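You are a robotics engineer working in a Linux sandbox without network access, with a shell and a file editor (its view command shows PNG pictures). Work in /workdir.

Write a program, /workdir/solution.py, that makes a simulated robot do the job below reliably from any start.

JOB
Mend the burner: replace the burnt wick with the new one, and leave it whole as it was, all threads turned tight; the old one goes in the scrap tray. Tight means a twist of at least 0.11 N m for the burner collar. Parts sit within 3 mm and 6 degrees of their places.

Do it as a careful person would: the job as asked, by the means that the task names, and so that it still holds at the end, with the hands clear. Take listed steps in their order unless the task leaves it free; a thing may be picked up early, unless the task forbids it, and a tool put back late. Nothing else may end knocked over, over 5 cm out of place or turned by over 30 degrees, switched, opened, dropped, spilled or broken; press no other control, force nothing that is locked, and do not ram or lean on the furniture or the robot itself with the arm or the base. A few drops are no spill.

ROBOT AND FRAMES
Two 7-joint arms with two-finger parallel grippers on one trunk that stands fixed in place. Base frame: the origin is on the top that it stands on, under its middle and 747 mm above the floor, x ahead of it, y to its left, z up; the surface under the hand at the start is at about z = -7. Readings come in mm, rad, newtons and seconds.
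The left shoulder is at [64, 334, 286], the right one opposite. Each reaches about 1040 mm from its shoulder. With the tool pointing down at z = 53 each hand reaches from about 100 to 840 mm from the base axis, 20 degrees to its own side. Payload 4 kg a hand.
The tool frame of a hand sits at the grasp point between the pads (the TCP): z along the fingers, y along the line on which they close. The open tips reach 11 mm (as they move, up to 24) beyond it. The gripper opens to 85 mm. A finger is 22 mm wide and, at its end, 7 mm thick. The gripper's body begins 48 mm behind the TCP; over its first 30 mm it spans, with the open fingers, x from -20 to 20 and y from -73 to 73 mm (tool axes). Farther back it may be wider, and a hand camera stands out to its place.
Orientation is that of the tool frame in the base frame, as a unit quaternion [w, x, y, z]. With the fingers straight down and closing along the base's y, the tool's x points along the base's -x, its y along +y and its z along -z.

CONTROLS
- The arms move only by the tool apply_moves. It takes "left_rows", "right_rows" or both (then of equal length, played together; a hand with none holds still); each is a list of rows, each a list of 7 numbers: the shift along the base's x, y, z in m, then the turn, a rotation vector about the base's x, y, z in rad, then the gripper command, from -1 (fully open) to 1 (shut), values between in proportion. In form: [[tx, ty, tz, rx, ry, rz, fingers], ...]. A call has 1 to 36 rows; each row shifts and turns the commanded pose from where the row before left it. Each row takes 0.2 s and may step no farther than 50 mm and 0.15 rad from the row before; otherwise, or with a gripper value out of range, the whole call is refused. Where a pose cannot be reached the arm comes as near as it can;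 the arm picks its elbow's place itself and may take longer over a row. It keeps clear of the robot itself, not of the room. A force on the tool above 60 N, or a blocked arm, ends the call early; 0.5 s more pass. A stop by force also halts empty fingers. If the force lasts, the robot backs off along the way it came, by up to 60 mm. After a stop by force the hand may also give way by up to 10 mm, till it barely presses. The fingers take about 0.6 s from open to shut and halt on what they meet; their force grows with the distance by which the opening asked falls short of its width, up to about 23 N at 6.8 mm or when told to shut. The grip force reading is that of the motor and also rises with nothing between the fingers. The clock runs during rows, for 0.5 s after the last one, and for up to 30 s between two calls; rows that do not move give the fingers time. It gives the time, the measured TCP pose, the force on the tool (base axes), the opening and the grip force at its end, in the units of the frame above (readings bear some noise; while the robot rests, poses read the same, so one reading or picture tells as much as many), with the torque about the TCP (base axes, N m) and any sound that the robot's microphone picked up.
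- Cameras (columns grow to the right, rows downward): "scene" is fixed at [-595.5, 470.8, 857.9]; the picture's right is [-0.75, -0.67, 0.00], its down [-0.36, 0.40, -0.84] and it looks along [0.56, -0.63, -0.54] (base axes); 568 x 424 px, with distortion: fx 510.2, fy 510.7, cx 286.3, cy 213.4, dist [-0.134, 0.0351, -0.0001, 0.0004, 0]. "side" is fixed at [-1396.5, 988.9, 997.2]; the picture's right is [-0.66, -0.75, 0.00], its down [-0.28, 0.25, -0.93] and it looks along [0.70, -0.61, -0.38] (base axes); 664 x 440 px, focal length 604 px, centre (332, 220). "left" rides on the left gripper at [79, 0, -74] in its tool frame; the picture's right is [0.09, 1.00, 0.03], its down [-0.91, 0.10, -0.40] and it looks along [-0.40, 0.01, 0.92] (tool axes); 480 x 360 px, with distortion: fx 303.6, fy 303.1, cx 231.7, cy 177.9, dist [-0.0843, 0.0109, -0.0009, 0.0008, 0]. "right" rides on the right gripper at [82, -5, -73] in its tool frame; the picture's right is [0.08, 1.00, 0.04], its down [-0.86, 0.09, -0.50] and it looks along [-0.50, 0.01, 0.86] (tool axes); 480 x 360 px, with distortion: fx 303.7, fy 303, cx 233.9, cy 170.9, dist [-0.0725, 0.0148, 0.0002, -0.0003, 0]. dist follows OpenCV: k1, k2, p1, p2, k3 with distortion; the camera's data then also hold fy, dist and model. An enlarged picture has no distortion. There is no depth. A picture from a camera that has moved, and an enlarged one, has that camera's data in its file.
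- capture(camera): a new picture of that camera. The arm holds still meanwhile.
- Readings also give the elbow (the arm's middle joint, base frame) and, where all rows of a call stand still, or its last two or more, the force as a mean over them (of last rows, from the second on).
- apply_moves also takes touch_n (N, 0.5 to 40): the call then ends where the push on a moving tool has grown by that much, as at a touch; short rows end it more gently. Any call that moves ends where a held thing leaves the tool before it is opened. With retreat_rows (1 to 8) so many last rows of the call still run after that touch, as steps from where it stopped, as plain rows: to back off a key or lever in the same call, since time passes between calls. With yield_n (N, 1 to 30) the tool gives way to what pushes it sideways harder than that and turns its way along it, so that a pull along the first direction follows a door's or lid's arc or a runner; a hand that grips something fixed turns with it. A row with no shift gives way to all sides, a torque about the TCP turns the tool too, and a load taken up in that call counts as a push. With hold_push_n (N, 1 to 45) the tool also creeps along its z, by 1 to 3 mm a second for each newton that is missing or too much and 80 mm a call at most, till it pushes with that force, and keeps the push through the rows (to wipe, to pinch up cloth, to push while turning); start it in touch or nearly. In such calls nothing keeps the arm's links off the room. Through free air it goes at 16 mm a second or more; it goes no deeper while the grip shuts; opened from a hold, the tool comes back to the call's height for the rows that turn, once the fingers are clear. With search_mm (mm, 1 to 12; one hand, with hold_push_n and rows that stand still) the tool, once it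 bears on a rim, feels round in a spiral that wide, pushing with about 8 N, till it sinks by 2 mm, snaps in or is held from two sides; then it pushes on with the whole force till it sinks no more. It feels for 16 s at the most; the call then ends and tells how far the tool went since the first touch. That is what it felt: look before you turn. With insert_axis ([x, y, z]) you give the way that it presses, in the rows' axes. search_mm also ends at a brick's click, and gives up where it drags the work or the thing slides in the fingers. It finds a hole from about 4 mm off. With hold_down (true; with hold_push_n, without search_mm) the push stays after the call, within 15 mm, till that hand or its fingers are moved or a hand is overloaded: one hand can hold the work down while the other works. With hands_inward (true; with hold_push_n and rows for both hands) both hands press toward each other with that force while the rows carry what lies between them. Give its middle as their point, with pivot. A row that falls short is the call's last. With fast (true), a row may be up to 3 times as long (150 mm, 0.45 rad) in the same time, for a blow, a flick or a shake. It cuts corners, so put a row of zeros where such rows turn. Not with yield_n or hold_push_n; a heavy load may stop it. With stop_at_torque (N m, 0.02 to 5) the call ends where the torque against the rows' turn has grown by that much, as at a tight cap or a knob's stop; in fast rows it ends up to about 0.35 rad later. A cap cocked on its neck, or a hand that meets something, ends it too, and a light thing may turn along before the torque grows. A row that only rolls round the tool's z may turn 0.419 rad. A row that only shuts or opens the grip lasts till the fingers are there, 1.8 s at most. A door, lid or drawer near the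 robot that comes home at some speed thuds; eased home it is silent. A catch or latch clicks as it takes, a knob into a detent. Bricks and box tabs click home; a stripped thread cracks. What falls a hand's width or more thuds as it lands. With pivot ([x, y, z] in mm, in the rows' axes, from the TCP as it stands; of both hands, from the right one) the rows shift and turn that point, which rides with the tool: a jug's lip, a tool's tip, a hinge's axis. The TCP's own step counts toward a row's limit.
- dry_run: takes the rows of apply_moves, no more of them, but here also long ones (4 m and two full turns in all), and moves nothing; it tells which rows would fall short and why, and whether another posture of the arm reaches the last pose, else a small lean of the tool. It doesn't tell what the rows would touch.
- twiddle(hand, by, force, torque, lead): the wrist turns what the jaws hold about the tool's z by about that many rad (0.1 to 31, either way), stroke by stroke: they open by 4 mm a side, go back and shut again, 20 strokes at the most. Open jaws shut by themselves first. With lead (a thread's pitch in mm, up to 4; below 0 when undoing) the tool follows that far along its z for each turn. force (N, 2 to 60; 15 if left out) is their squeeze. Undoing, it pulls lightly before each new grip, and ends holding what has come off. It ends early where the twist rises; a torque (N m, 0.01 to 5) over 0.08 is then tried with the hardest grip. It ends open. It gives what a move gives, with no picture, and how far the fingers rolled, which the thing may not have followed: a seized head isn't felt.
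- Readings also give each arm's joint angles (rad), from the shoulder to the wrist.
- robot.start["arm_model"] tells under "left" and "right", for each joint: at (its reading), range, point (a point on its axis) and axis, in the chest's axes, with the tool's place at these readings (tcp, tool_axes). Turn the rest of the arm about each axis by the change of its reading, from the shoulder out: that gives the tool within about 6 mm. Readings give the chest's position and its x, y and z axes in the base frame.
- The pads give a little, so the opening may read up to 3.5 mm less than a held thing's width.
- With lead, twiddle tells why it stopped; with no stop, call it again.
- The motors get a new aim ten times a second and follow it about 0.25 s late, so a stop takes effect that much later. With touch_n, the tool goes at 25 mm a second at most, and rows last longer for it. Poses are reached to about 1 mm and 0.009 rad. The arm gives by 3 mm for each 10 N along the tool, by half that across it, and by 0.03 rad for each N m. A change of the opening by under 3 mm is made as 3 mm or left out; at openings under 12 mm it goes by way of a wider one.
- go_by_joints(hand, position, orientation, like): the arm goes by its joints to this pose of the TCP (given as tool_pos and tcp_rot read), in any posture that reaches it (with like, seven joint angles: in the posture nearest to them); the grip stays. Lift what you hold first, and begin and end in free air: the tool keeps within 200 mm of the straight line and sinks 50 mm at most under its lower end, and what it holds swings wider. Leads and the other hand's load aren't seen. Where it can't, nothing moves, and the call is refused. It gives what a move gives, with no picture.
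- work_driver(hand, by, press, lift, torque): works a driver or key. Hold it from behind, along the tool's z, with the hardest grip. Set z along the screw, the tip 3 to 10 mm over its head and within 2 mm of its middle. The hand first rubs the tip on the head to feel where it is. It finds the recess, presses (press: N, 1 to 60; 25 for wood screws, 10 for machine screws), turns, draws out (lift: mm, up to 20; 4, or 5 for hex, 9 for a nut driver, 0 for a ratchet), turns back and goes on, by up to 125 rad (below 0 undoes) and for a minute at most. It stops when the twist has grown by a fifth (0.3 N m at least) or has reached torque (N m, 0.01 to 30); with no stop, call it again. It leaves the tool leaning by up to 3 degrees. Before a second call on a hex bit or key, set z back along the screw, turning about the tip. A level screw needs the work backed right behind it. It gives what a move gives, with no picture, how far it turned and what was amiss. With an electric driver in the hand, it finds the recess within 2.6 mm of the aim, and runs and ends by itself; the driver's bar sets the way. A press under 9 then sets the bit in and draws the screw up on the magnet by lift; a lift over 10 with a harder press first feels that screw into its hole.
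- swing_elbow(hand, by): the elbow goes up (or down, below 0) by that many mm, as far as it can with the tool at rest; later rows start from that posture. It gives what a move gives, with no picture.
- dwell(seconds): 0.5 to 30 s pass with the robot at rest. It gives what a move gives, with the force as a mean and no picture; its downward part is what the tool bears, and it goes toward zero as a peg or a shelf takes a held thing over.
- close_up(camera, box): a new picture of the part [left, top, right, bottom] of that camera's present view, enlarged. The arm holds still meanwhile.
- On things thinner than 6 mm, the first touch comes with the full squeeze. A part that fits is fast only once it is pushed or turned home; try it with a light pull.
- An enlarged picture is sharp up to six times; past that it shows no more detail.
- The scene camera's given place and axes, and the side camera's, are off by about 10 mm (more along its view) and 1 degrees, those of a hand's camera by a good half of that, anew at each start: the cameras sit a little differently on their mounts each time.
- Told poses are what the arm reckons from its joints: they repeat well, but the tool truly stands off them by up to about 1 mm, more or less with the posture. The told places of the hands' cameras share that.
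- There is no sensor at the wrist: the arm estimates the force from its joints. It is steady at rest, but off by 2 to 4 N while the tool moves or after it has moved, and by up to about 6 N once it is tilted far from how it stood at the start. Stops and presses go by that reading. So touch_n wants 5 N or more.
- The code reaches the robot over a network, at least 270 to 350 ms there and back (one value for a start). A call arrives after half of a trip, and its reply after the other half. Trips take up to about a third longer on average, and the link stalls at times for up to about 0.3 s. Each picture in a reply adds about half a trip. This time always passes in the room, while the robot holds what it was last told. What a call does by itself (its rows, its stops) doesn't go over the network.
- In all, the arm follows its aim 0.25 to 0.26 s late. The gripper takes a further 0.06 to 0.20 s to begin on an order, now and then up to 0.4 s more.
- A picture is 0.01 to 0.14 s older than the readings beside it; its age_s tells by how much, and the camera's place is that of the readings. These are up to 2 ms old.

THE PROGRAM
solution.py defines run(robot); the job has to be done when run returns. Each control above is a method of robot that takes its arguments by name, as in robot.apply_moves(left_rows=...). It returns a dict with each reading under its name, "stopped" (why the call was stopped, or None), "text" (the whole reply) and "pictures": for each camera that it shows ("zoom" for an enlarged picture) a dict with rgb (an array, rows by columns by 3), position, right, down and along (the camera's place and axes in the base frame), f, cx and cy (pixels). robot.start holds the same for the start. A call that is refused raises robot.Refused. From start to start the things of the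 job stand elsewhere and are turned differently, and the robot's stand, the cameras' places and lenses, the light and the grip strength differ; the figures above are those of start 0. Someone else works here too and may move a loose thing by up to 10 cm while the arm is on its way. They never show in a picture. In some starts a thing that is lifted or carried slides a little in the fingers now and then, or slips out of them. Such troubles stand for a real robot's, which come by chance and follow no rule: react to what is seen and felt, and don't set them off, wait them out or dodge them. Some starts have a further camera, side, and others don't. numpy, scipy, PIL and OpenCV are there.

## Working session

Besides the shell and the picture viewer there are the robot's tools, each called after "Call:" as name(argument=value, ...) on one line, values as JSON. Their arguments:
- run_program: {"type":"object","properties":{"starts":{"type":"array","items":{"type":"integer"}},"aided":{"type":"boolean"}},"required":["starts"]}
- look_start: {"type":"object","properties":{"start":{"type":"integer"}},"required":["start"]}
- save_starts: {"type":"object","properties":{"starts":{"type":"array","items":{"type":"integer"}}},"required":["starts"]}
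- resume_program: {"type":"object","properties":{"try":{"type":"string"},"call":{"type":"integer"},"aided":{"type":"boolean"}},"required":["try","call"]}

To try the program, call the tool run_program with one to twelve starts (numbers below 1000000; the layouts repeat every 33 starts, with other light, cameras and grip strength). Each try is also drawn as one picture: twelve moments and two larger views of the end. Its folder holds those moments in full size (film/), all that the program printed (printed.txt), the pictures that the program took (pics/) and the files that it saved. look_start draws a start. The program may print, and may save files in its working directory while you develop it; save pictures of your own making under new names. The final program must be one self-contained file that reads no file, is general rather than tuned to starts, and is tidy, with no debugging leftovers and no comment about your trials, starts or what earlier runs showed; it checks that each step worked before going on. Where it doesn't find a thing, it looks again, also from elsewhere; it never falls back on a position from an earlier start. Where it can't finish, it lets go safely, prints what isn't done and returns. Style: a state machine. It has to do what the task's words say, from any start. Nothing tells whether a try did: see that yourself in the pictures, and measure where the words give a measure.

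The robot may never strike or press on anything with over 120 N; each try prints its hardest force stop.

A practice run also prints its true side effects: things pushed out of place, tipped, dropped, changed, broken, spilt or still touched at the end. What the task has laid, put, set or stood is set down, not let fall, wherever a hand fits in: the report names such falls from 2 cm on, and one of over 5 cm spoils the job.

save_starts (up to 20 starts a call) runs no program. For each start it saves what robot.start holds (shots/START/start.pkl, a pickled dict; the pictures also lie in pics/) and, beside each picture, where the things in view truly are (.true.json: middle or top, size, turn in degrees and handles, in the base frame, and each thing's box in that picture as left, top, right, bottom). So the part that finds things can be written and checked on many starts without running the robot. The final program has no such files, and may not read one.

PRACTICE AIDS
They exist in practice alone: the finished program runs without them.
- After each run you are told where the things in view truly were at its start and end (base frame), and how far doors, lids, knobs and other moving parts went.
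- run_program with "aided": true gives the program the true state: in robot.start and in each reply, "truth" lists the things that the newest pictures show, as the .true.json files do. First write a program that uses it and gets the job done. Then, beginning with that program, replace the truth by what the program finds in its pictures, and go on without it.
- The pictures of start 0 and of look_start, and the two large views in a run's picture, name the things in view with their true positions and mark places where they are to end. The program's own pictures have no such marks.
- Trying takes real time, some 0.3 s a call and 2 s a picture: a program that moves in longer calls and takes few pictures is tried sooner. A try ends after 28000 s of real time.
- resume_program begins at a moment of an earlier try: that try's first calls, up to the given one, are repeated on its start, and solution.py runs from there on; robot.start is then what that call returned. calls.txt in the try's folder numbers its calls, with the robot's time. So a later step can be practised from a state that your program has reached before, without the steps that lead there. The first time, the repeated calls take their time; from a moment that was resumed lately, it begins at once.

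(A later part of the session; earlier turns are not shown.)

```bash
cd /workdir && cat dev/src/g_bench.py
```

```text
# ---------------------------------------------------------------- finding things on the bench

WHOLE = ("jar", "old wick", "collar", "guard", "cap")
STATIONS = [(290, y) for y in (100, -130, -360, -590)]
MORE_STATIONS = [(250, 330), (0, 150), (0, -150), (20, -560), (200, -800), (500, -750), (520, -450), (500, -150),
                 (500, 200), (150, -200), (250, -450), (150, 560), (-220, -200), (-220, 200)]
# The TCP's distance from the burner and its shift to the side, the tool's pitch and its azimuth.
VIEWS_ALL_ROUND = [(190, 0, 0, -2.1), (190, 0, 0, 0), (190, 0, 0, 2.1), (95, 0, 0, 2.1), (95, 0, 0, 0), (95, 0, 0, -2.1),
                   (140, 70, 0, -1), (140, -70, 0, -1), (140, 0, 0.4, 1), (140, 0, -0.4, 1.8)]


class Tray(collections.namedtuple("Tray", "middle azimuth length width level")):
    """The scrap tray. In a picture, what is redder than its level is tray, and not table."""

    def depth(self, points):
        """How far inside the rim the points lie."""
        local = np.abs((points - self.middle) @ rot_z(self.azimuth))
        return np.minimum(self.length / 2 - local[..., 0], self.width / 2 - local[..., 1])

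    def spheres(self):
        corners = np.array([[1, 1, -1], [1, -1, -1], [-1, -1, -1], [-1, 1, -1]]) * [self.length / 2, self.width / 2, 4]
        corners = self.middle + corners @ rot_z(self.azimuth).T
        return np.vstack([beads(corners[k - 1], corners[k], 5, 16) for k in range(4)])


def trays_in(view, height):
    """The red rectangles of a tray's size in the view, taking their rim to be at this height."""
    red = view.tint("red", 1)
    for level in (0.55, 0.45, 0.65):
        mask = cv2.morphologyEx(np.uint8(red > level), cv2.MORPH_OPEN, np.ones((2, 2)))
        for contour in cv2.findContours(mask, cv2.RETR_EXTERNAL, cv2.CHAIN_APPROX_SIMPLE)[0]:
            rim = view.at_height(contour[:, 0], height)
            middle, sides, angle = cv2.minAreaRect(np.float32(rim[:, :2]))
            (short, long), middle = sorted(sides), np.r_[middle, height]
            area = cv2.contourArea(cv2.convexHull(np.float32(rim[:, :2])))
            if 85 < short < 145 and 110 < long < 200 and area > 0.85 * short * long:
                table = np.median(view.sample(red, rim + 15 * unit(rim - middle)))
                yield Tray(middle, np.radians(angle + 90 * (sides[0] < sides[1])), long, short, table + 0.22)


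def bare_places(view, grid, known):
    """The places of a 4 mm grid where the view shows bare table. Those that are known do lie on the table."""
    seen = view.sees(grid)
    known = known & seen
    if known.sum() < 200:
        return np.zeros((0, 3))
    colour = np.log(cv2.GaussianBlur(view.rgb + np.float32(5), (0, 0), 1.5))
    edges = view.sample(norm(np.hypot(*np.gradient(colour, axis=(0, 1)))), grid)
    odd = view.sample(colour, grid) - np.median(view.sample(colour, grid[known]), axis=0)
    bare = seen & (edges < 0.022 + np.median(edges[known])) & (norm(odd - 0.85 * odd.mean(2, keepdims=True)) < 0.16)
    patches, _ = ndimage.label(ndimage.distance_transform_edt(np.pad(bare, 1))[1:-1, 1:-1] > 9)
    return grid[(patches > 0) & np.isin(patches, patches[known])]


def lettering(view, jar):
    """For each degree round the jar, how much of the two lines of its label the view shows centred there."""
    ring = np.array([heading(angle) for angle in np.radians(np.arange(360))])
    wall = jar.origin + jar.scale * (29.7 * ring + np.arange(12, 41)[:, None, None] * UP)
    grey = cv2.remap(np.log(view.rgb[..., 1] + np.float32(5)), np.float32(view.project(wall)), None, cv2.INTER_LINEAR)
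    strokes = np.abs(ndimage.gaussian_filter(grey, (1, 1.2), (0, 2), mode=("nearest", "wrap")))
    strokes = ndimage.uniform_filter1d(strokes, 9, mode="wrap")
    text = np.minimum(strokes[6:12].mean(0), strokes[17:23].mean(0)) - 1.5 * strokes[[0, 1, -2, -1]].mean(0)
    seen = ramp((unit((view.pos - wall[0]) * [1, 1, 0]) * ring).sum(1), 0.25, 0.55) * view.sees(wall[[6, 22]]).all(0)
    return ndimage.uniform_filter1d(seen * (2 * ramp(text, 0, 0.008) - 1), 70, mode="wrap")


class Bench:
    """What is known of the things on the table, and the ways to find them.

    The burner, with whatever parts are on it, is the thing named "jar". A part off it goes by its own name.
    """

    def __init__(self, robot):
        self.room = Room()
        self.arms = [Arm(robot, name, self.room) for name in ("left", "right")]
        self.feet = [np.zeros(3)] + [arm.chain.foot for arm in self.arms]
        self.top = Area(np.array([[*foot, 55] for foot in self.feet]))
        self.scale = 1.0
        self.things = {}
        self.tray = None
        self.label = 0.0
        self.bare = np.zeros((0, 3))

    @property
    def arm(self):
        """The arm at work; the other one stands parked."""
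        return self.arms[0]

    @property
    def burner(self):
        return self.things["jar"]

    def use(self, arm):
        if arm is not self.arm:
            self.arm.park()
            self.arms.reverse()

    def note(self, solid):
        name, points = solid.parts[0], self.room.points
        self.things[name], self.room.solids[name] = solid, solid.spheres()
        self.room.set_points(points[room_between(dots(points), solid.spheres()) > (16 if self.arm.calibrated else 40)])

    def note_tray(self, tray):
        self.tray, self.room.solids["tray"], points = tray, tray.spheres(), self.room.points
        self.room.set_points(points[(tray.depth(points) < -15) | (points[:, 2] > tray.middle[2] + 45)])

    def forget(self, name):
        self.things.pop(name, None)
        self.room.solids.pop(name, None)

    def resting(self, parts, point, azimuth=0.0, lying=False):
        """The parts as they stand or lie on the table or in the tray, with their middle over the point."""
        tilt = lying * (np.pi / 2 - 0.134 * (TUBES[parts[0]] is WICK))
        solid = Solid(parts, point, self.scale, rot_z(azimuth) @ rot_y(-tilt))
        floor = self.room.table + (3 if self.tray and self.tray.depth(point) > 0 else 0)
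        return solid.moved(np.r_[(point - solid.middle)[:2], floor - solid.lowest])

    def settled(self, solid):
        return self.resting(solid.parts, solid.middle, 0 if solid.upright else azimuth_of(-solid.axis), not solid.upright)

    def ways_to_rest(self, parts, point):
        count = {"jar": 0, "cap": 24, "guard": 15, "collar": 15}.get(parts[0], 45)
        lying = [self.resting(parts, point, 2 * np.pi * k / count, lying=True) for k in range(count)]
        return lying + [self.resting(parts, point)] * (TUBES[parts[0]] is not WICK)

    # ---- looking from above

    def scan(self, point, distances, azimuths=AZIMUTHS[::2]):
        """Take three pictures side by side from above the point, and learn from them what stands there."""
        options = list(itertools.product(distances, azimuths, (0, 0.2, -0.2, 0.45, -0.45)))
        costs = [abs(distance - distances[0]) / 60 + 6 * abs(lean) for distance, _, lean in options]
        for arm in self.arms:
            poses = [(d / 15, *arm.viewing(point, d, azimuth, arm.plumb + lean)) for d, azimuth, lean in options]
            routes = [[(pos + step * way, tool) for way in (LEVEL[0], 0, LEVEL[1])] for step, pos, tool in poses]
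            choice = arm.choose(routes, costs, arm.shape())
            if choice or len(arm.load):
                break
        if not choice:
            raise OutOfReach("there is no way to look at [%.0f, %.0f]" % tuple(point[:2]))
        route, distance, views = routes[choice[0]], options[choice[0]][0], []
        self.use(arm)
        arm.travel(choice[1], route[0])
        for pose in route:
            arm.move(*pose)
            views.append(arm.look())
        self.take_in(views[1], stereo_points(views[1], views[::2]), point, distance)
        if arm.calibrated:
            self.note_tray(self.tray)
            self.note_bare_table(views[1], point)
        return views[1]

    def take_in(self, view, points, centre, distance):
        room, exact = self.room, self.arm.calibrated
        points = points[(points[:, 2] > -40) & (points[:, 2] < 340)]
        points = points[np.unique(np.round(points / 5), axis=0, return_index=True)[1]]
        room.indoors.widen(dots(points - 30 * unit(points - centre)))
        points = points[points[:, 2] > room.table + (8 + 0.02 * distance if exact else 40)]
        points = points[room_between(dots(points), np.vstack([MAST, *room.solids.values()])) > (16 if exact else 25)]
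        outdated = (norm(room.points - centre) < 0.4 * distance) & view.sees(room.points) & exact
        room.set_points(np.vstack([room.points[~outdated], points]))
        seen = view.sees(room.cells + UP * np.minimum(room.unseen, distance / 3)[..., None])
        seen |= apart(room.cells, centre) < 0.25 * distance
        room.unseen[seen] = np.minimum(room.unseen[seen], 0 if exact else 45)

    def note_bare_table(self, view, centre):
        line = np.arange(-300, 301, 4.0)
        grid = np.r_[centre[:2] // 4 * 4, self.room.table] + np.stack(np.meshgrid(line, line, [0.0]), -1)[:, :, 0]
        known = (self.top.depth(grid) > 0) | (cKDTree(self.bare).query(grid, distance_upper_bound=3)[0] < 3)
        for foot in self.feet:
            known &= apart(grid, foot) > 90
        found = bare_places(view, grid, known & (self.tray.depth(grid) < -10))
        self.bare = np.unique(np.vstack([self.bare, found]), axis=0)

    # ---- telling a thing in a picture

    def sight(self, view, shapes, radius, keep=5):
        """The best placings of the shapes in the view, each with a rating from 0 to 1."""
        others = [thing for name, thing in self.things.items()
                  if name != shapes[0].parts[0] and apart(thing.middle, shapes[0].middle) < radius + 120]
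        highest = max(shape.at(shape.top)[2] for shape in shapes) + 45 if radius > 50 else np.inf
        found = []
        for shape in search(view, shapes, radius, keep, screen=self.room.points[self.room.points[:, 2] > highest]):
            free = freedom(10 * LEVEL, [] if shape.upright else [0.2 * UP], 0 if self.arm.calibrated else 0.06)
            solid, support = fit(shape, [view], free, others=others, in_view=0.8)
            if all(apart(solid.middle, other.middle) > 15 or abs(solid.lowest - other.lowest) > 8 for other in others):
                found.append((support * (1 - (0.5 if radius > 50 else 0.25) * (1 - tinted(view, solid, others))), solid))
        return sorted(found, key=lambda entry: -entry[0])

    def examine(self, guess, radius):
        """Look closely, from where the hand is, for a thing within the radius of a guess. Gives it and the view."""
        if guess.upright:
            shapes = [guess]
        else:
            shapes = [guess.moved(0, rot_z(end + turn)) for end in (0, np.pi) for turn in np.linspace(-0.2, 0.2, 5)]
        if not self.arm.calibrated:
            shapes = [shape.moved(0, growth=size / shape.scale) for size in np.arange(0.8, 1.2, 0.04) for shape in shapes]
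        view = self.arm.look_closely(guess, 3 + radius / 2)
        rating, solid = (self.sight(view, shapes, radius) + [(0, None)])[0]
        trace("examine", view, solid or guess, rating)
        return solid if rating > (0.27 if "jar" in guess.parts else 0.37) else None, view

    def spot(self, view, parts, centre, radius):
        """Search a wide view for a thing; what looks like it is then examined. Gives the thing or None."""
        for rating, guess in self.sight(view, self.ways_to_rest(parts, centre), radius)[:4]:
            solid = rating > 0.17 and self.examine(self.settled(guess), 25)[0]
            if solid:
                return self.settled(solid)
        return None

    def follow(self, name, radius=10):
        """Make sure, from where the hand is, that a thing is still about where it was, and note just where."""
        solid, view = self.examine(self.things[name], radius)
        if solid is None:
            raise Setback("the %s is not where it was" % name)
        self.note(solid)
        return view

    def on_burner(self, name, views):
        """The part as it sits or hangs on the burner in these views, or None if it is not there."""
        rest, seated = [self.burner.without(name)], self.burner.made_of(name)
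        leans = [np.eye(3)] + [rot(lean * heading(a)) for lean in (0.12, 0.26, 0.42) for a in AZIMUTHS[::3]]
        shapes = [seated.moved(height * UP, lean) for height in (0, 4, 9, 16, 24, 34) for lean in leans]
        free = freedom(2 * np.eye(3), 0.04 * LEVEL)
        solid, support = fit(seated, views, free, (1.2, 0.8, 0.6), rest)
        for shape in [seated.moved(3 * UP)] + [s for view in views for s in search(view, shapes, 12, 6, others=rest)]:
            rival = fit(shape, views, free, others=rest)
            if rival[1] > support + 0.08:
                solid, support = rival
        trace("on", views[-1], solid, support, solid.middle - seated.middle, angle_between(solid.axis, UP), seated)
        return solid if support > 0.5 else None

    def find_label(self, least):
        """Note the azimuth of the jar's label, which tells how the jar is turned. False if too little of it is seen."""
        arm, options = self.arm, list(itertools.product(AZIMUTHS, (230, 300, 370), (-0.2, -0.45)))
        routes = [[arm.viewing(self.burner.at(35) + 20 * heading(a), far, a, pitch)] for a, far, pitch in options]
        for wish in self.label + np.array([0, -1, 1, -2, 2]) * 0.4 * np.pi:
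            try:
                arm.begin(routes, [5 * abs(wrap(a - wish)) + far / 70 - pitch for a, far, pitch in options])
            except OutOfReach:
                continue
            score = lettering(self.follow("jar"), self.burner)
            trace("label", score)
            if score.max() > 0.3:
                self.label = np.radians(score.argmax())
            if score.max() > least:
                return True
        return False

    # ---- searching

    def views_round(self, centre):
        """Views from above, first of this place and then of ever farther ones."""
        stations = sorted((np.r_[station, 0] for station in STATIONS + MORE_STATIONS), key=lambda s: apart(s, centre))
        places = [(centre, 330), (centre, 480)] + [(centre + 130 * heading(a), 400) for a in AZIMUTHS[::6]]
        for place, distance in places + [(station, 500) for station in stations]:
            place = np.r_[place[:2], self.room.table]
            try:
                yield place, self.scan(place, (distance, distance + 70, distance + 140, distance - 50))
            except OutOfReach:
                continue

    def locate(self, name, *other_makes):
        """Find a thing again, wherever it has got to. It may by now be made of other parts."""
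        old = self.things[name]
        for place, view in self.views_round(old.middle):
            for parts in (old.parts, *other_makes):
                solid = self.spot(view, parts, place, norm(view.pos - place))
                if solid and apart(solid.middle, place) > 60:
                    next(self.views_round(solid.middle), None)
                    solid = self.examine(solid, 25)[0]
                if solid:
                    self.note(solid)
                    return
        raise Setback("the %s is nowhere to be seen" % name)

    def locate_tray(self):
        for place, view in self.views_round(self.tray.middle):
            for tray in trays_in(view, self.room.table + 25):
                self.note_tray(tray)
                if apart(self.tray.middle, place) > 60:
                    next(self.views_round(self.tray.middle), None)
                return
        raise Setback("the scrap tray is nowhere to be seen")

    def survey(self):
        """Look the bench over till the burner, the new wick and the tray are known."""
        for station in STATIONS + MORE_STATIONS:
            missing = [parts for parts in (WHOLE, ("new wick",)) if parts[0] not in self.things]
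            if station not in STATIONS and not missing and self.tray:
                break
            place = np.r_[station, self.room.table]
            try:
                view = self.scan(place, (600, 540, 480), AZIMUTHS[6::12] if station in STATIONS else AZIMUTHS[::2])
            except OutOfReach:
                continue
            for parts in missing:
                if solid := self.spot(view, parts, place, 650):
                    self.note(solid)
            self.tray = self.tray or next(trays_in(view, self.room.table + 25), None)
        else:
            raise Setback("the burner, the new wick and the tray were not all found")
        self.top.widen(np.array([[*self.burner.origin, 40], [*self.things["new wick"].middle, 20], [*self.tray.middle, 55]]))

    def calibrate(self):
        """Learn how this arm's camera sits, and the burner's true place and size, from views all round it."""
        arm, views, solids, pitches = self.arm, [], [], []
        first = not self.arms[1].calibrated
        towards = azimuth_of(self.burner.origin - arm.chain.foot)
        for height, aside, tilt, wish in VIEWS_ALL_ROUND:
            usual = np.median(pitches) if tilt and pitches else 0
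            leans = [pitch for pitch in (0, 0.4, -0.4, 0.8, -0.8) if abs(pitch - usual) >= 0.8 * abs(tilt)]
            options, routes, costs = list(itertools.product(AZIMUTHS, (0, 50, 110), leans)), [], []
            for azimuth, farther, pitch in options:
                tool = tool_down(azimuth, pitch)
                routes.append([(self.burner.at(55) + tool @ [0, aside, -height - farther], tool)])
                costs.append(3 * abs(wrap(azimuth - towards - wish)) + farther / 25 + 6 * abs(pitch - usual - tilt))
            try:
                _, _, pitch = options[arm.begin(routes, costs)]
            except OutOfReach:
                continue
            solid, view = self.examine(self.burner, 42)
            if solid:
                views.append(view)
                solids.append(solid)
                pitches.append(pitch)
                if first:
                    self.note(self.resting(self.burner.parts, np.mean([s.middle for s in solids], axis=0)))
            elif not views:
                break
        if len(views) < 7 or np.ptp(pitches) < 0.3:
            raise Setback("the burner was not seen well enough to measure it")
        mount, burner, error = calibrate(views, solids, self.burner, 20 if first else 1.5)
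        trace("calibrate", mount, burner, error)
        if error > 0.7:
            raise Setback("the views of the burner disagree")
        arm.mount, arm.calibrated = mount, True
        if first:
            self.room.table, self.scale = burner.origin[2], burner.scale
            self.note(burner)

    def look_about(self):
        """Look at what is still unseen near the things of the job, so that the hands may pass there."""
        room, places = self.room, [self.tray.middle] + [thing.middle for thing in self.things.values()]
        distance = np.min([apart(room.cells, place) for place in places], axis=0)
        wanted = distance < 290
        while (wanted := wanted & (room.unseen > 100)).sum() > 3:
            nearest = room.cells[wanted][distance[wanted].argmin()]
            patch = wanted & (apart(room.cells, nearest) < 160)
            wanted &= ~patch
            try:
                self.scan(room.cells[patch].mean(0), (560, 500, 620))
            except OutOfReach:
                continue

    def look_for_room(self):
        self.scan(self.burner.origin, (480, 420, 540))

    def free_spots(self, arms, radius):
        """Bare places near the burner that these arms reach, with room for a part. The best come first, with costs."""
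        places = self.bare[(self.tray.depth(self.bare) < 0) & (self.room.unseen_height(self.bare) == 0)]
        taken = [MAST, *(solid for name, solid in self.room.solids.items() if name != self.arm.name)]
        taken += [beads(thing.at(0), thing.at(170), 15, 8) for name, thing in self.things.items()
                  if not thing.upright and name != "old wick"]
        taken = np.vstack(taken)
        room = room_between(dots(places) * [1, 1, 0, 1], taken[taken[:, 2] < 330] * [1, 1, 0, 1])
        for lowest, more in ((0, 15), (80, -30)):
            points = self.room.points[self.room.points[:, 2] > lowest]
            room = np.minimum(room, cKDTree(points[:, :2]).query(places[:, :2])[0] + more)
        costs = np.abs(apart(places, self.burner.origin) - 100) / 60 + 6 * ramp(room - radius, 40, 5)
        costs += 1.5 * ramp(self.top.depth(places), 20, -130)
        for arm in arms:
            costs += 6 * ramp(np.abs(apart(places, arm.chain.foot) - 470), 170, 240)
        spots = []
        for k in np.argsort(costs):
            if len(spots) == 14 or costs[k] > 6:
                break
            if all(apart(places[k], place) > 25 for place, _ in spots):
                spots.append((places[k], costs[k]))
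        return spots
```

```bash
cd /workdir && cat dev/src/i_job.py
```

```text
# ---------------------------------------------------------------- the job

class Job(Hands):
    """The state machine. Each state is a method that does its step, checks it and gives the next state."""

    TRIES = 7
    THREAD = 17.9

    def __init__(self, robot):
        super().__init__(robot)
        self.fitter = self.arm
        self.drawn = np.zeros(3)
        self.first_place, self.first_azimuth = None, None

    def run(self):
        state, visits, trouble = self.make_room, collections.Counter(), None
        while state:
            if visits[state] == self.TRIES:
                self.give_up(state, trouble or "it had to be done over too often")
                return
            for arm in self.arms:
                arm.whim = np.clip(visits[state] - 1, 0, 3)
            visits[state] += 1
            try:
                if trouble:
                    self.recover()
                trace("state", self, state.__name__)
                state, trouble = state(), None
            except (Setback, self.arm.robot.Refused) as setback:
                trace("SETBACK", state.__name__, str(setback)[:90])
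                trouble = setback
        print("The burner is mended and the burnt wick lies in the scrap tray.")

    # ---- states

    def make_room(self):
        for arm in self.arms:
            arm.grip(85)
            arm.move(np.r_[arm.aim[:2], max(arm.aim[2], 390)])
        self.arms[1].park()
        return self.look_round

    def look_round(self):
        self.survey()
        return self.measure

    def measure(self):
        self.work_with(min(self.arms, key=lambda arm: abs(apart(arm.chain.foot, self.burner.origin) - 470)))
        self.locate_tray()
        self.locate("new wick")
        self.look_about()
        self.look_for_room()
        return self.choose_arm

    def choose_arm(self):
        self.get_at_burner()
        self.work_with(self.arm_for_tray())
        return self.lay_new_wick_ready

    def lay_new_wick_ready(self):
        self.work_with(self.fitter)
        if not self.plan_grasp(self.fitter, "new wick", SLEEVE):
            self.bring_within_reach("new wick", self.fitter, SLEEVE)
        return self.take_cap_off

    def take_cap_off(self):
        self.remove("cap")
        return self.take_guard_off

    def take_guard_off(self):
        self.remove("guard")
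        return self.unscrew_collar

    def unscrew_collar(self):
        self.work_with(self.fitter)
        if self.first_place is None:
            self.first_place = self.burner.origin
            self.first_azimuth = self.jar_azimuth()
        self.spin_collar(self.THREAD)
        return self.take_collar_off

    def take_collar_off(self):
        try:
            self.remove("collar")
        except Stuck:
            if self.collar_is_down():
                self.press_collar(28, 1.5)
            self.spin_collar(9)
            raise
        return self.scrap_old_wick

    def scrap_old_wick(self):
        self.scrap()
        return self.put_new_wick_in

    def put_new_wick_in(self):
        self.install("new wick")
        return self.put_collar_on

    def put_collar_on(self):
        self.install("collar")
        return self.run_collar_down

    def run_collar_down(self):
        if "collar" not in self.burner.parts:
            return self.put_collar_on
        self.work_with(self.fitter)
        for angle in (-self.THREAD, -4.5, -7):
            self.spin_collar(angle)
            if self.collar_is_down():
                return self.tighten_collar
        self.spin_collar(self.THREAD)
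        self.remove("collar")
        return self.put_collar_on

    def tighten_collar(self):
        """Under this push the table holds the jar against twice the twist asked, so the collar is tight once the jar
        turns along."""
        self.work_with(self.fitter)
        azimuths = [self.jar_azimuth()]
        for force in (23, 23, 23, 23, 26, 29, 29):
            if apart(self.burner.origin, self.first_place) > 15:
                self.turn_burner(0, self.first_place)
            self.press_collar(force, -1.5)
            azimuths = [azimuth for azimuth in (*azimuths, self.jar_azimuth()) if azimuth is not None]
            if azimuths and wrap(azimuths[0] - azimuths[-1]) > 0.3:
                break
        else:
            print("The collar is turned down hard, but the jar was not seen to turn with it.")
        return self.turn_burner_back

    def turn_burner_back(self):
        self.work_with(self.fitter)
        self.turn_burner(0 if self.first_azimuth is None else wrap(self.first_azimuth - self.label), self.first_place)
        return self.put_guard_on

    def put_guard_on(self):
        self.install("guard")
        return self.put_cap_on

    def put_cap_on(self):
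        self.install("cap")
        return self.put_burner_back

    def put_burner_back(self):
        if norm(self.drawn) > 5:
            self.slide_burner(-self.drawn)
        return self.check_work

    def check_work(self):
        self.locate_tray()
        self.locate("old wick")
        self.scrap()
        self.locate("jar")
        self.find_again("guard")
        self.find_again("cap")
        return self.clear_hands if self.is_mended() and norm(self.drawn) <= 5 else self.put_guard_on

    def clear_hands(self):
        self.arm.park()

    # ---- steps that states share

    def work_with(self, arm):
        self.use(arm)
        if not arm.calibrated:
            arm.grip(85)
            self.calibrate()

    def is_mended(self):
        return {"new wick", "collar", "guard", "cap"} <= set(self.burner.parts)

    def jar_azimuth(self):
        """How the jar is turned, not counting the turns given to the whole burner to bring its label into view."""
        if not self.find_label(0.75):
            self.turn_burner(-2.3, self.first_place)
            if not self.find_label(0.75) and not self.find_label(0.4):
                return None
        return self.label - self.turned

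    def get_at_burner(self):
        """Settle which arm works on the burner. If neither can, slide the burner to where one can."""
        plans = [(self.plan_strokes(arm, self.burner, 1), arm) for arm in self.arms]
        plans = [(plan[0] - 1.5 * arm.calibrated, arm) for plan, arm in plans if plan]
        trace("arms", [(round(cost, 1), arm.name) for cost, arm in plans])
        if plans:
            self.fitter = min(plans, key=lambda plan: plan[0])[1]
            return
        for distance, azimuth, arm in itertools.product((25, 40, 60, 85, 115), AZIMUTHS, self.arms):
            shift, beyond = distance * heading(azimuth), self.burner.origin + max(distance, 85) * heading(azimuth)
            if (280 < apart(self.burner.origin + shift, arm.chain.foot) < 690 and (apart(self.bare, beyond) < 6).any()
                    and self.plan_strokes(arm, self.burner.moved(shift), 1)):
                self.fitter = arm
                self.slide_burner(shift)
                return
        raise OutOfReach("neither arm can get at the burner")

    def slide_burner(self, shift):
        self.work_with(self.fitter)
        self.seize("jar", GRIPS["jar"], [4 * UP, shift + 4 * UP])
        goal = self.in_hand().moved(shift)
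        self.arm.shift(4 * UP, step=2)
        start = self.arm.aim
        try:
            if self.arm.shift(shift, step=3, touch_n=8):
                raise Setback("the burner met something")
        finally:
            self.drawn += (self.arm.aim - start) * [1, 1, 0]
        self.set_down(goal)

    def collar_is_down(self):
        self.follow("jar")
        collar = self.look_for_on_burner("collar")
        if "collar" not in self.burner.parts:
            raise Setback("the collar does not sit on the jar's neck")
        return collar.origin[2] < self.room.table + 1

    def remove(self, name):
        if self.part(name).lowest > self.room.table + 20:
            self.work_with(self.fitter)
            self.take(name, GRIPS[name])
            self.set_aside()

    def fetch(self, name, arm=None):
        """Pick a part up so that it can be stood and laid. If it lies badly for that, move it first."""
        arm, grip = arm or self.fitter, GRIPS[name]
        if not self.part(name).upright:
            grip = grip._replace(pitches=SLEEVE.pitches)
        self.work_with(arm)
        try:
            self.take(name, grip)
        except OutOfReach:
            if name not in self.things:
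                raise
            self.come_clear()
            self.bring_within_reach(name, arm, grip)
            self.work_with(arm)
            self.take(name, grip)

    def plan_grasp(self, arm, name, grip):
        return arm.choose(*self.grasps(self.things[name], grip, [80 * UP])[1:], self.open_shape(grip), [name])

    def any_grip(self, name):
        """Put an arm to work that can at least move the part, and give the grip for it."""
        solid = self.things[name]
        grips = [GRIPS[name]._replace(pitches=(0, 0.35, -0.35, 0.7, -0.7) if solid.upright else ACROSS + SLEEVE.pitches)]
        if solid.tubes == WICK:
            grips += [Grip(32.0, 7.0, ACROSS), Grip(12.0, 7.0, ACROSS)]
        grips += [grip._replace(play=7.0) for grip in grips]
        if solid.tubes == WICK:
            grips.insert(1, Grip(79.0, 12.5, (*ACROSS[:2], *ACROSS[8:12], -0.85, -0.6), 20.0, SLANTS))
        for arm in sorted(self.arms, key=lambda arm: max(abs(apart(arm.chain.foot, solid.middle) - 470), 230)):
            self.work_with(arm)
            self.locate(name)
            self.use(arm)
            plans = [(plan[2] + k, grip) for k, grip in enumerate(grips) if (plan := self.plan_grasp(arm, name, grip))]
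            if plans:
                return min(plans)[1]
        raise OutOfReach("neither arm can get at the %s" % name)

    def bring_within_reach(self, name, arm, grip):
        first_grip = self.any_grip(name)
        lying, shape = not self.things[name].upright, self.open_shape(grip)
        goals, routes, costs = [], [], []
        for (place, cost), azimuth in itertools.product(self.free_spots({arm, self.arm}, 40), AZIMUTHS[::2]):
            goals.append(self.resting([name], place, azimuth, lying))
            routes.append(self.grasps(goals[-1], grip, [80 * UP])[1][0])
            costs.append(cost)
        good = []
        while len(good) < 8 and (choice := arm.choose(routes, costs, shape, [name])):
            good.append((goals.pop(choice[0]), choice[2]))
            del routes[choice[0]], costs[choice[0]]
        if not good:
            raise OutOfReach("there is no better place for the %s" % name)
        self.take(name, first_grip)
        good = [(goal.moved(0, rot_z(turn)), cost) for goal, cost in good for turn in ([0] if lying else AZIMUTHS[::2])]
        self.set_down(self.carry(*zip(*good), 80))

    def ways_to_lie_in_tray(self):
        """Goals for the old wick, with costs. Its foot lies near the rim, which leaves room for the hand."""
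        goals, tray = [], self.tray
        for azimuth in AZIMUTHS:
            places = tray.middle + np.arange(16)[:, None] * heading(azimuth)
            inside = tray.depth(places + 43 * self.scale * heading(azimuth)) > 12
            goals.append(self.resting(["old wick"], places[max(inside.sum() - 1, 0)], azimuth, lying=True))
        return goals, 1.5 * np.abs(np.sin(AZIMUTHS - tray.azimuth))

    def arm_for_tray(self):
        goals, costs = self.ways_to_lie_in_tray()
        routes = [self.grasps(goal, SLEEVE, [60 * UP])[1][0] for goal in goals]
        arms = sorted(self.arms, key=lambda arm: arm is not self.fitter)
        return next((arm for arm in arms if arm.choose(routes, costs, self.open_shape(SLEEVE), ["old wick"])), self.fitter)

    def scrap(self):
        wick = self.part("old wick")
        if wick.upright or self.tray.depth(np.array([wick.at(wick.foot), wick.at(wick.top)])).min() < 0:
            arm = self.arm_for_tray()
            if wick.upright and arm is not self.fitter:
                self.fetch("old wick")
                self.set_aside(self.arms)
            self.fetch("old wick", arm)
            self.lay_in_tray()

    def lay_in_tray(self):
        goal = self.carry(*self.ways_to_lie_in_tray(), 45)
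        self.check_tray_under(goal, self.arm.look(), [self.in_hand()])
        view = self.set_down(goal)
        self.check_tray_under(self.things["old wick"], view, [self.things["old wick"]])

    def check_tray_under(self, wick, view, others):
        points = wick.place(np.array([[0, side, z] for side in (-22, -14, 14, 22) for z in range(12, 99, 5)]))
        points = points[view.sees(points, others)]
        red = (view.sample(view.tint("red", 1), points) > self.tray.level).sum() / max(len(points), 20)
        trace("red", red * 100, len(points))
        if red < 0.85:
            raise Setback("the tray is not under the old wick")

    def install(self, name):
        if name not in self.burner.parts:
            self.fetch(name)
            self.fit_on()
            self.follow("jar")
            self.look_for_on_burner(name)
            if name not in self.burner.parts:
                raise Setback("the %s does not sit in its place" % name)

    # ---- setbacks

    def come_clear(self):
        """Lift the hand off the work, with the part if it still has one."""
        arm = self.arm
        if self.held and (self.handled == "jar" or abs(arm.gap - self.width) > 4):
            if self.handled == "jar":
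                arm.shift(-6 * UP, step=1, touch_n=5)
            self.lose_hold()
        if self.held:
            arm.shift(self.rise_for(self.in_hand()) * UP, step=5)
        elif self.handled and arm.aim[2] < self.room.table + 150:
            self.draw_back()
        if not self.held:
            arm.grip(85)

    def recover(self):
        """Get the hand free, and find the things again that the failed step had to do with."""
        self.come_clear()
        if not self.tray or "jar" not in self.things:
            return
        name = self.handled if self.handled != "jar" else None
        rest, before = self.burner.without(name).parts, self.burner.origin
        self.locate("jar", *({rest, (*rest, name)} - {self.burner.parts} if name and not self.held else ()))
        if self.first_place is not None and apart(self.burner.origin, before) > 15:
            self.first_place = self.burner.origin
        if not any(arm.calibrated for arm in self.arms):
            return
        if name and not self.held:
            self.find_again(name)
        if name == "old wick":
            self.locate_tray()
        self.look_about()
        self.look_for_room()
        self.free_hand()
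        if not self.is_mended():
            self.get_at_burner()

    def find_again(self, name):
        if apart(self.part(name).middle, self.burner.origin) < 45:
            first_side = self.go_over_burner(AZIMUTHS)
            view = self.look_at_seat(name)
            self.go_over_burner(first_side + AZIMUTHS[4:-3])
            if self.look_for_on_burner(name, view):
                return
        self.locate(name)

    def go_over_burner(self, azimuths):
        self.work_with(self.fitter)
        options = list(itertools.product(azimuths, (-0.3, 0, -0.6, 0.3, 0.6)))
        routes = [[(self.burner.at(90) - 90 * tool_down(*option)[:, 2], tool_down(*option))] for option in options]
        return options[self.arm.begin(routes, [5 * abs(pitch + 0.2) for _, pitch in options])][0]

    def free_hand(self):
        if self.held:
            self.set_aside()

    def let_go(self):
        """Lower what the hand still holds, right where it is."""
        if self.held:
            self.arm.touch_down(self.arm.aim + (self.room.table - self.in_hand().lowest) * UP, 5)
            self.lose_hold()
            self.draw_back()

    def give_up(self, state, why):
        for step in (self.come_clear, self.free_hand, self.let_go, self.clear_hands):
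            with contextlib.suppress(Setback, self.arm.robot.Refused):
                step()
        print("Not done: %s, and all that follows (%s)." % (state.__name__.replace("_", " "), why))


def run(robot):
    Job(robot).run()
```

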